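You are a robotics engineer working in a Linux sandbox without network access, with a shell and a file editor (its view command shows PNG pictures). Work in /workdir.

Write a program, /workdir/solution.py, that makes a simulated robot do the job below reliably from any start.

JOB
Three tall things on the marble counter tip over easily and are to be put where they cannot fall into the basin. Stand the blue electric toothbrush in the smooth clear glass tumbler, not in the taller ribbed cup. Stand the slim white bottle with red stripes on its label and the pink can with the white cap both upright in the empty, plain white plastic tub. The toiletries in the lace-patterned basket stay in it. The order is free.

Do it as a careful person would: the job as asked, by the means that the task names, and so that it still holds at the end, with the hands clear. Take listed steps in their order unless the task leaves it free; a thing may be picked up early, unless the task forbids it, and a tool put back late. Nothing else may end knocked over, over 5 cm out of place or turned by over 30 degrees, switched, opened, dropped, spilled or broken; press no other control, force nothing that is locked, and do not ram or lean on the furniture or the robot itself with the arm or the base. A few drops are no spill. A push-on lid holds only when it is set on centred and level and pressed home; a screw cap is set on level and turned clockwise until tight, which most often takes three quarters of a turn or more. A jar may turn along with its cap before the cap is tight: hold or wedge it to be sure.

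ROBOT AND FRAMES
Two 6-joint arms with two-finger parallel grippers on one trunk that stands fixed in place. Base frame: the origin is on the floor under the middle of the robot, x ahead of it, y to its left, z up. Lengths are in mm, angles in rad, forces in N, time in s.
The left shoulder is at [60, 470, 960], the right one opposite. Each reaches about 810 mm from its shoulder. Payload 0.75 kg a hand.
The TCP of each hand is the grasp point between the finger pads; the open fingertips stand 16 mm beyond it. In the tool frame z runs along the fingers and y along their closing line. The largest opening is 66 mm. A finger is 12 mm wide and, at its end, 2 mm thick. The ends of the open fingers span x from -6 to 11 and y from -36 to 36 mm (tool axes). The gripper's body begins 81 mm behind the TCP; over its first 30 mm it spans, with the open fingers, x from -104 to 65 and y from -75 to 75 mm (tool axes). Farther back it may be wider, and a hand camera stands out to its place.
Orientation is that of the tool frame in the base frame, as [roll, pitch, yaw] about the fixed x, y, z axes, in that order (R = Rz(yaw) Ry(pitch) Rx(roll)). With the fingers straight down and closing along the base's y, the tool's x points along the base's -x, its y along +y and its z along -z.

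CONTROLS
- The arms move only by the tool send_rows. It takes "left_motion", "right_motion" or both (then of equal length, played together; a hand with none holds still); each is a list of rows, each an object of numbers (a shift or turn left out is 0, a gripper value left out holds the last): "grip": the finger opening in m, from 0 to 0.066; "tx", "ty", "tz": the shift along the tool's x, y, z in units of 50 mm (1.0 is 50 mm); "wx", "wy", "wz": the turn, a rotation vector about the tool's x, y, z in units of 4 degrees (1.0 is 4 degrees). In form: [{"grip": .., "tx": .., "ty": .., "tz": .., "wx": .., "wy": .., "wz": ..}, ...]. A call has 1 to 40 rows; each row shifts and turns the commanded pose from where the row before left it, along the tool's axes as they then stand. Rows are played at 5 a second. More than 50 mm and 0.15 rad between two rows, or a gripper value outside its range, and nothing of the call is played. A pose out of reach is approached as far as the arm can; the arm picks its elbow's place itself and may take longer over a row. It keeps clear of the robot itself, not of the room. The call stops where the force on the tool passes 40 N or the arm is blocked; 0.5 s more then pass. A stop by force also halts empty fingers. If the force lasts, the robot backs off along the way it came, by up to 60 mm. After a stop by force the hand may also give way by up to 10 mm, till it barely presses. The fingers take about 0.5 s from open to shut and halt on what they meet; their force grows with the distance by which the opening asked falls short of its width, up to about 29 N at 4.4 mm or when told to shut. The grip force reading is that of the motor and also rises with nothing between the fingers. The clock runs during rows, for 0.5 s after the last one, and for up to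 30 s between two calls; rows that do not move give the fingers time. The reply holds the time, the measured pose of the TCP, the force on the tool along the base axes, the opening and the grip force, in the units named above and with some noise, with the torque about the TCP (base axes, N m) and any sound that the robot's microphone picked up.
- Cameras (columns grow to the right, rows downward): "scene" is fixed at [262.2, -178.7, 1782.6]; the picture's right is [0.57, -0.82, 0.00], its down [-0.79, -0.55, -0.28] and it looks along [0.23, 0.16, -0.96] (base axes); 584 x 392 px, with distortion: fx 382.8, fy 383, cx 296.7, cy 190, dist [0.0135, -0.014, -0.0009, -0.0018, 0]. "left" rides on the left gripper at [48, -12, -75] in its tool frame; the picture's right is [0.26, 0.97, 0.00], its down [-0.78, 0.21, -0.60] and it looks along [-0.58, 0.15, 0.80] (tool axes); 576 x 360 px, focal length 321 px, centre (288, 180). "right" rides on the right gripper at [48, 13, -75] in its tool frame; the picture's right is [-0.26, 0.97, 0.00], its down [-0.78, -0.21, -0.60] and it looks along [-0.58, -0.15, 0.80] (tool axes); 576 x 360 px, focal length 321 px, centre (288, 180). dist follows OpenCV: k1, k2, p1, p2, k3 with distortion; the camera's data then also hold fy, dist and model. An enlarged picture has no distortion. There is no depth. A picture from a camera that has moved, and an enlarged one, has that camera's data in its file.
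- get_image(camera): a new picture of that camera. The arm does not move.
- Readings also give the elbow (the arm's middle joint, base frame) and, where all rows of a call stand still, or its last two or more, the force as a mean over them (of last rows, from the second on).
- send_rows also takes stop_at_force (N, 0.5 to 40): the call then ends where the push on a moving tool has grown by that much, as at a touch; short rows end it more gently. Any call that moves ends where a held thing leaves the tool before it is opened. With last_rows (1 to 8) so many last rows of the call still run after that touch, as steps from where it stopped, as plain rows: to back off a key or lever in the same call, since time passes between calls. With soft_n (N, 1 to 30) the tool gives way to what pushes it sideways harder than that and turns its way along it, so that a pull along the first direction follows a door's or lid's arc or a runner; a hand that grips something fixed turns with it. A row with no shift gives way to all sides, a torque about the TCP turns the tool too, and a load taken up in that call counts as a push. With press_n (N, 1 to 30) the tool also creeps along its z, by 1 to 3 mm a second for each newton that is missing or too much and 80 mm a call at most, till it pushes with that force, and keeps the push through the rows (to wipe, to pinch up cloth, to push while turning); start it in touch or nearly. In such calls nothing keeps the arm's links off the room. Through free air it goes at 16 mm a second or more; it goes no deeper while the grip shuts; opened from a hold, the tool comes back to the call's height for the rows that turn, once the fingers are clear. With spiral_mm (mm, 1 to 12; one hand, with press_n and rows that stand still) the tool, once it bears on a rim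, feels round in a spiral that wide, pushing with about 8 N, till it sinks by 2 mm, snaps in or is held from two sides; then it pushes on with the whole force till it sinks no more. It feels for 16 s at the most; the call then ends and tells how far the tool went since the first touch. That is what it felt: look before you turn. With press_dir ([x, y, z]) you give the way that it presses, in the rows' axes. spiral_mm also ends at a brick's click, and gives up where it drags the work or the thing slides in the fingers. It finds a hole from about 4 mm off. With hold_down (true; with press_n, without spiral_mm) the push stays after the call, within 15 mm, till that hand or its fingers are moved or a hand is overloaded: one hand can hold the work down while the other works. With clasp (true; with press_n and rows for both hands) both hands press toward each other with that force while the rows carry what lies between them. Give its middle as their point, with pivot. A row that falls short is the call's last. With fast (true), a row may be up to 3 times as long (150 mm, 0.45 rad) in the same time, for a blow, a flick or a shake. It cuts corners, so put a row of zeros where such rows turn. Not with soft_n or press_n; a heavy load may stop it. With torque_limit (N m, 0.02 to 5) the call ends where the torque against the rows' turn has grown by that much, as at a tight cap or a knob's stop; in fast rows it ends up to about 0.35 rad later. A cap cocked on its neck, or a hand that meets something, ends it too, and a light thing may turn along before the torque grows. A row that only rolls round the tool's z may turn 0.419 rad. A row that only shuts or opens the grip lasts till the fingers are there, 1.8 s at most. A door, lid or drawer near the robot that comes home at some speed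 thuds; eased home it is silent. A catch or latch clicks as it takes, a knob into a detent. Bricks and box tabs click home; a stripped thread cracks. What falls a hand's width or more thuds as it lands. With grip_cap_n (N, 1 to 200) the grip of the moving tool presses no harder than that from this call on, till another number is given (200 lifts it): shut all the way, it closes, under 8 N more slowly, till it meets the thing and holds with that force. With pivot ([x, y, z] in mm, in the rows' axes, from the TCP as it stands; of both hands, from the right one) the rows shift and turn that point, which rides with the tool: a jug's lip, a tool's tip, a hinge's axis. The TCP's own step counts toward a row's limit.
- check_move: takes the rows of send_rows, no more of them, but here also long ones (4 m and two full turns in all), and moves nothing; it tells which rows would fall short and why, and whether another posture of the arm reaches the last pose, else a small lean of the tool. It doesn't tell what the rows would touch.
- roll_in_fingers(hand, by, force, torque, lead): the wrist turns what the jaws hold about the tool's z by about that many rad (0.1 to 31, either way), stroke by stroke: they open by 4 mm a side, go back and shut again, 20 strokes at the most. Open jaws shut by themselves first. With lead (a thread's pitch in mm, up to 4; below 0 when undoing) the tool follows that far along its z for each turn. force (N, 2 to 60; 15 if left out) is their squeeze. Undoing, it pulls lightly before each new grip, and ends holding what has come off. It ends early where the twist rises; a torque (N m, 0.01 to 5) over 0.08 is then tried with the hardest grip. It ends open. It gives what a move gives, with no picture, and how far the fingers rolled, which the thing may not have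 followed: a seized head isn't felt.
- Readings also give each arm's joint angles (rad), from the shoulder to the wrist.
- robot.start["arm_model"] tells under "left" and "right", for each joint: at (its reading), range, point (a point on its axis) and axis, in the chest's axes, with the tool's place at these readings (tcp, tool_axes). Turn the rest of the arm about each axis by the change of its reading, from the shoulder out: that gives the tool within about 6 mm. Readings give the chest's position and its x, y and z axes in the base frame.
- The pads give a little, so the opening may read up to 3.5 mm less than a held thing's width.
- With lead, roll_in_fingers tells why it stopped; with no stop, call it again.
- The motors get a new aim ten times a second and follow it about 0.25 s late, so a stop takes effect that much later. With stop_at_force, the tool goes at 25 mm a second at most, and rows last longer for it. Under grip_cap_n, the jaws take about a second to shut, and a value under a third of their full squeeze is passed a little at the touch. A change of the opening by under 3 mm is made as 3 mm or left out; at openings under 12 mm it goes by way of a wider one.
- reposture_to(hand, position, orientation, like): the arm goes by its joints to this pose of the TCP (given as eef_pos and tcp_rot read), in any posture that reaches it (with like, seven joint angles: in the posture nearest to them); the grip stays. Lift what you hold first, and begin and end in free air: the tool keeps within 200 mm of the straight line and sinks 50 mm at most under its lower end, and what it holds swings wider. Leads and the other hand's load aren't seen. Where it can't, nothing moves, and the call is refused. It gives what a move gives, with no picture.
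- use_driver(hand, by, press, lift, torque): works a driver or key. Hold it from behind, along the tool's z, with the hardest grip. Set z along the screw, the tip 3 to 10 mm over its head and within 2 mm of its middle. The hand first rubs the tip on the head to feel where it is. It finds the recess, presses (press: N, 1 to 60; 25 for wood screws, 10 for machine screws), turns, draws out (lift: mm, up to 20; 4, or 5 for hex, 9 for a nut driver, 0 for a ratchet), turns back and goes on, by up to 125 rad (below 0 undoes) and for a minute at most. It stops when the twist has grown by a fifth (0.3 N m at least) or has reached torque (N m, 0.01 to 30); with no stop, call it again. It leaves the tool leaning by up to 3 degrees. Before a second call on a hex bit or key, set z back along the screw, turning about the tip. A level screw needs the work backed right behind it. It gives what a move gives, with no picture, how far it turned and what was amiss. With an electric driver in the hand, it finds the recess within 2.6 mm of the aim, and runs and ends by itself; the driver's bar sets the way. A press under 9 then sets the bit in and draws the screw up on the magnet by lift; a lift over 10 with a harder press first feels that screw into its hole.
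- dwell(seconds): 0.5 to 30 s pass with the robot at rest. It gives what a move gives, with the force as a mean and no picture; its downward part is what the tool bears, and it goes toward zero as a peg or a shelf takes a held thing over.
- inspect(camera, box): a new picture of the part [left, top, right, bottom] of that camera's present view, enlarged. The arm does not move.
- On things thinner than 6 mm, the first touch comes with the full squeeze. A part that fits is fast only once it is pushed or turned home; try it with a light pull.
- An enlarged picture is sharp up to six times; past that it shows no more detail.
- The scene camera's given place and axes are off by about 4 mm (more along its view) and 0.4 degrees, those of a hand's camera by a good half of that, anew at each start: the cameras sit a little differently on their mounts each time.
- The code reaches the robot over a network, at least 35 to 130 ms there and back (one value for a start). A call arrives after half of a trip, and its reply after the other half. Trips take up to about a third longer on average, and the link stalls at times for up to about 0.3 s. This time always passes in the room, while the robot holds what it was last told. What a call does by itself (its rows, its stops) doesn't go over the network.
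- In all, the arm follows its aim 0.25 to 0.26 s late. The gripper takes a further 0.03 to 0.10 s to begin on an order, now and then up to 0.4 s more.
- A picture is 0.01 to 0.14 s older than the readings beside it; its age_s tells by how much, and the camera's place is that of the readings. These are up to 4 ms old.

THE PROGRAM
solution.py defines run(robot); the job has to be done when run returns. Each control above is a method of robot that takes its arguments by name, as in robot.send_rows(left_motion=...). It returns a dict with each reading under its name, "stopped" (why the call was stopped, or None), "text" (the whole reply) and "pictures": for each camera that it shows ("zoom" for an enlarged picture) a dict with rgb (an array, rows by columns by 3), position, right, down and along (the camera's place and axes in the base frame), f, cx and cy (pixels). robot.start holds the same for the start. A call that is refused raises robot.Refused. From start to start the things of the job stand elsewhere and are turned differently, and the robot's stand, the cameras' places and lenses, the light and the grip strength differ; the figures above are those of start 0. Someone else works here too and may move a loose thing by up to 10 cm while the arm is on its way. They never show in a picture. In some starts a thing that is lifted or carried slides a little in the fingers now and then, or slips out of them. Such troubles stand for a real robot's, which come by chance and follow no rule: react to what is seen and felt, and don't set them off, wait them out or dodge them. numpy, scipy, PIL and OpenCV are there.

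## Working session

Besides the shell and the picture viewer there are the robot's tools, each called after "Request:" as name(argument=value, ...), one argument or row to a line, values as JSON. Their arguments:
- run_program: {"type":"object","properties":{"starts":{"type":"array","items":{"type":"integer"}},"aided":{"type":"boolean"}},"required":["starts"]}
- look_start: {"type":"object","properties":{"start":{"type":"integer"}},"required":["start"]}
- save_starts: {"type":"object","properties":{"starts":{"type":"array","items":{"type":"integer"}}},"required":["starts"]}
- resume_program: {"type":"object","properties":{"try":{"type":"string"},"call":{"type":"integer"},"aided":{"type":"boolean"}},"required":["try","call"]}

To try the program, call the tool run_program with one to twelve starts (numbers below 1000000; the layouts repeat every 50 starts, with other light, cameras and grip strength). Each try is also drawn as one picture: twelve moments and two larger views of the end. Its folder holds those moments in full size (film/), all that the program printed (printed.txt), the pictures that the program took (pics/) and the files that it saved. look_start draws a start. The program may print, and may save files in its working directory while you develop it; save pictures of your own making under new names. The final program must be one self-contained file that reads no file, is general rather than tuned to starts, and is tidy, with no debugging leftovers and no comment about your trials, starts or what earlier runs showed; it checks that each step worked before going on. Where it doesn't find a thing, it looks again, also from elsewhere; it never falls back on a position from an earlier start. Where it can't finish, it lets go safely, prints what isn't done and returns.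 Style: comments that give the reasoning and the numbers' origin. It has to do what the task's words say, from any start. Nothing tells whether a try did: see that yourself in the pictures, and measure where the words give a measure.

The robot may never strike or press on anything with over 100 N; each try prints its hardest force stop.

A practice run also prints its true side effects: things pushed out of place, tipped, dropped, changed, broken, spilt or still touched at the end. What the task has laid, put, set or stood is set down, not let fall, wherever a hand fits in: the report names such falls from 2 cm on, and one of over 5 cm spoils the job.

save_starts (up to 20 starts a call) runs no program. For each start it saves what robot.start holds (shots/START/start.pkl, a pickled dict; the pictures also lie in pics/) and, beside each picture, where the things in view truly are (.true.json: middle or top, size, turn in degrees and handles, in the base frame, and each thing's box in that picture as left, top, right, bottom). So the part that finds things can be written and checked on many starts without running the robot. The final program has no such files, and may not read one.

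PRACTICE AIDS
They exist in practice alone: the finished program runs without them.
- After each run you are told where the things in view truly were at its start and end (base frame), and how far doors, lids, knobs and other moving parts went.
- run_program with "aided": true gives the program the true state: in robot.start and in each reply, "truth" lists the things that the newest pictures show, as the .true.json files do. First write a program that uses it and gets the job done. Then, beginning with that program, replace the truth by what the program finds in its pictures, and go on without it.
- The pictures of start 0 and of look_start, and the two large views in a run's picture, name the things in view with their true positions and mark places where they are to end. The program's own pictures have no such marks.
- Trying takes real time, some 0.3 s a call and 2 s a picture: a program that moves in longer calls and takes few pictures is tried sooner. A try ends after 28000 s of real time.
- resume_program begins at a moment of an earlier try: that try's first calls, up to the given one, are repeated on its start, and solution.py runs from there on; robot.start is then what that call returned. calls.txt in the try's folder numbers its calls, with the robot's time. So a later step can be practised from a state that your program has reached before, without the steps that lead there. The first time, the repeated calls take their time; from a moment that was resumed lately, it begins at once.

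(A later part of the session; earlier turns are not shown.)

View /workdir/runs/024_start48/film.png

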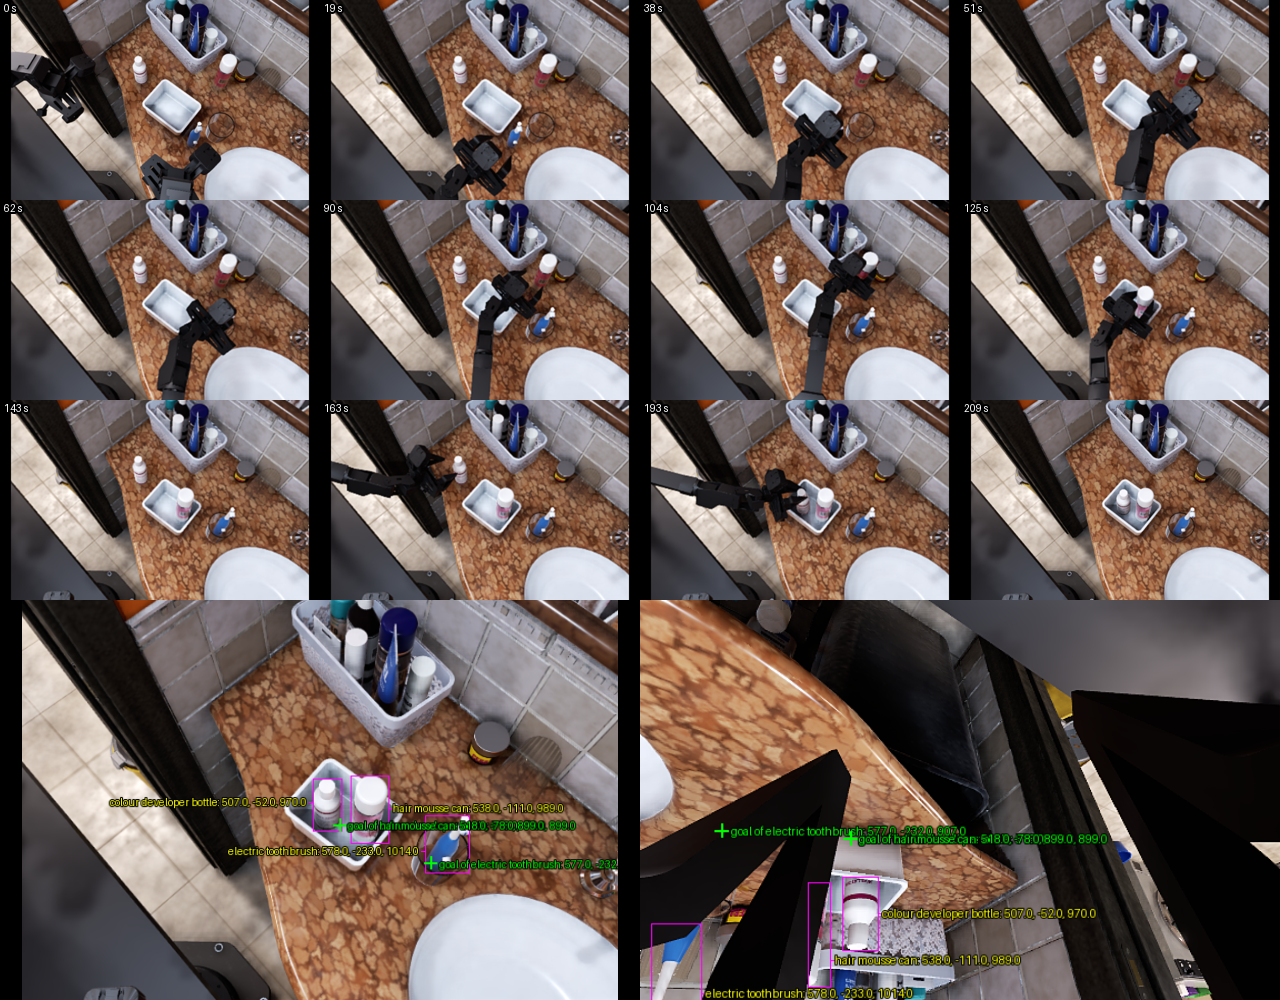

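View /workdir/runs/024_start49/film.png

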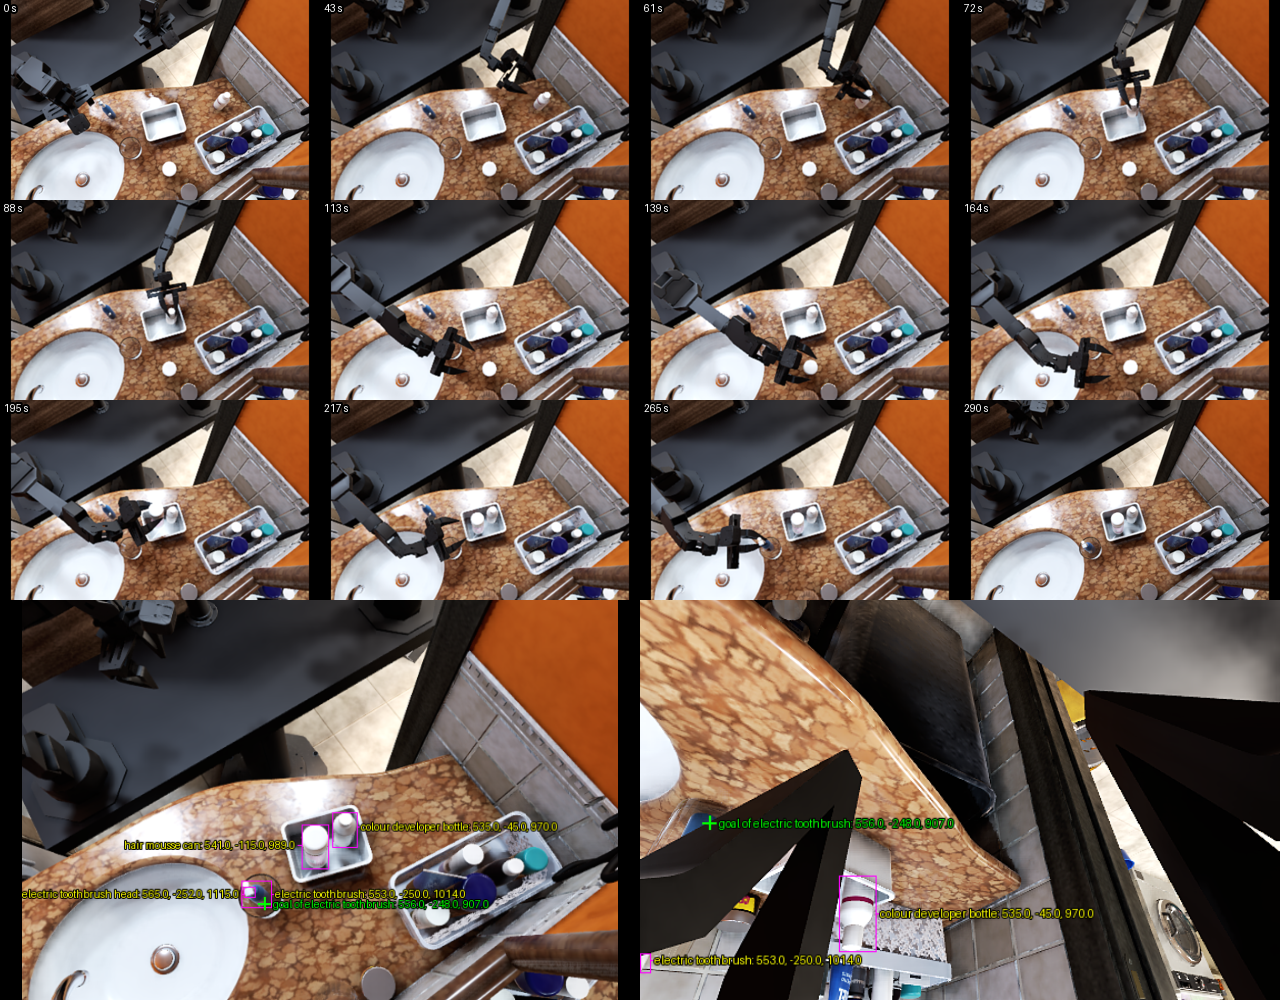

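```bash
cd /workdir && md5sum solution.py && python dev/lint.py; grep -nE "open\(|np\.load|imread|imwrite|pickle|truth|start [0-9]|trial|debug" solution.py; sed -n 1,70p solution.py
```

```text
f4f5e974a75a83500abdac0ccd950f03  solution.py
"""Stand the toothbrush in the tumbler, and the bottle and the can in the tub.

The program goes round one loop until it sees all three standing in their vessels:

1. With the arms parked, it finds the things by fitting their shapes to an enlarged
   picture of the scene camera; a hand's camera looks for what that does not show.
2. It plans the order, the arm and the grips against a model of the room and the arms.
3. It steers the fingers round one thing by the hand's camera, carries it with a look
   at the hold and at the vessel on the way, and lowers it until it is borne.

Where a step fails, the thing is stood on free marble and the loop begins anew. A thing
that has fallen over is stood up first.

Lengths are in mm, angles in rad, all in the robot's base frame.
"""
import itertools
from dataclasses import dataclass, replace
from functools import cached_property

import cv2
import numpy as np
from scipy.spatial.transform import Rotation

UP = np.array([0.0, 0.0, 1.0])
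COUNTER = 895.0  # height of the marble top


class Trouble(Exception):
    """A step did not work; the caller looks again and decides how to go on."""


class Stopped(Trouble):
    """The robot cut a move short."""


class Unseen(Trouble):
    """A hand's camera does not show a thing where it should be."""


def unit(v):
    return v / np.linalg.norm(v, axis=-1, keepdims=True)


def heading(angle):
    return np.stack([np.cos(angle), np.sin(angle), np.zeros_like(angle)], -1)


def turned(vector, angle):
    """A vector turned about the vertical."""
    return Rotation.from_rotvec(angle * UP).apply(vector)


def ramp(value, low, high):
    return np.clip((value - low) / (high - low), 0, 1)


def grid(*ranges):
    """All combinations of the values, one to a row."""
    return np.stack(np.meshgrid(*ranges, indexing="ij"), -1).reshape(-1, len(ranges)).astype(float)


def wrap(angle):
    return (angle + np.pi) % (2 * np.pi) - np.pi


# ---------------------------------------------------------------------------
# The things and the room. Overall sizes are the things' known ones; outlines,
# rims and the room's furniture were measured in enlarged pictures.
# ---------------------------------------------------------------------------
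```

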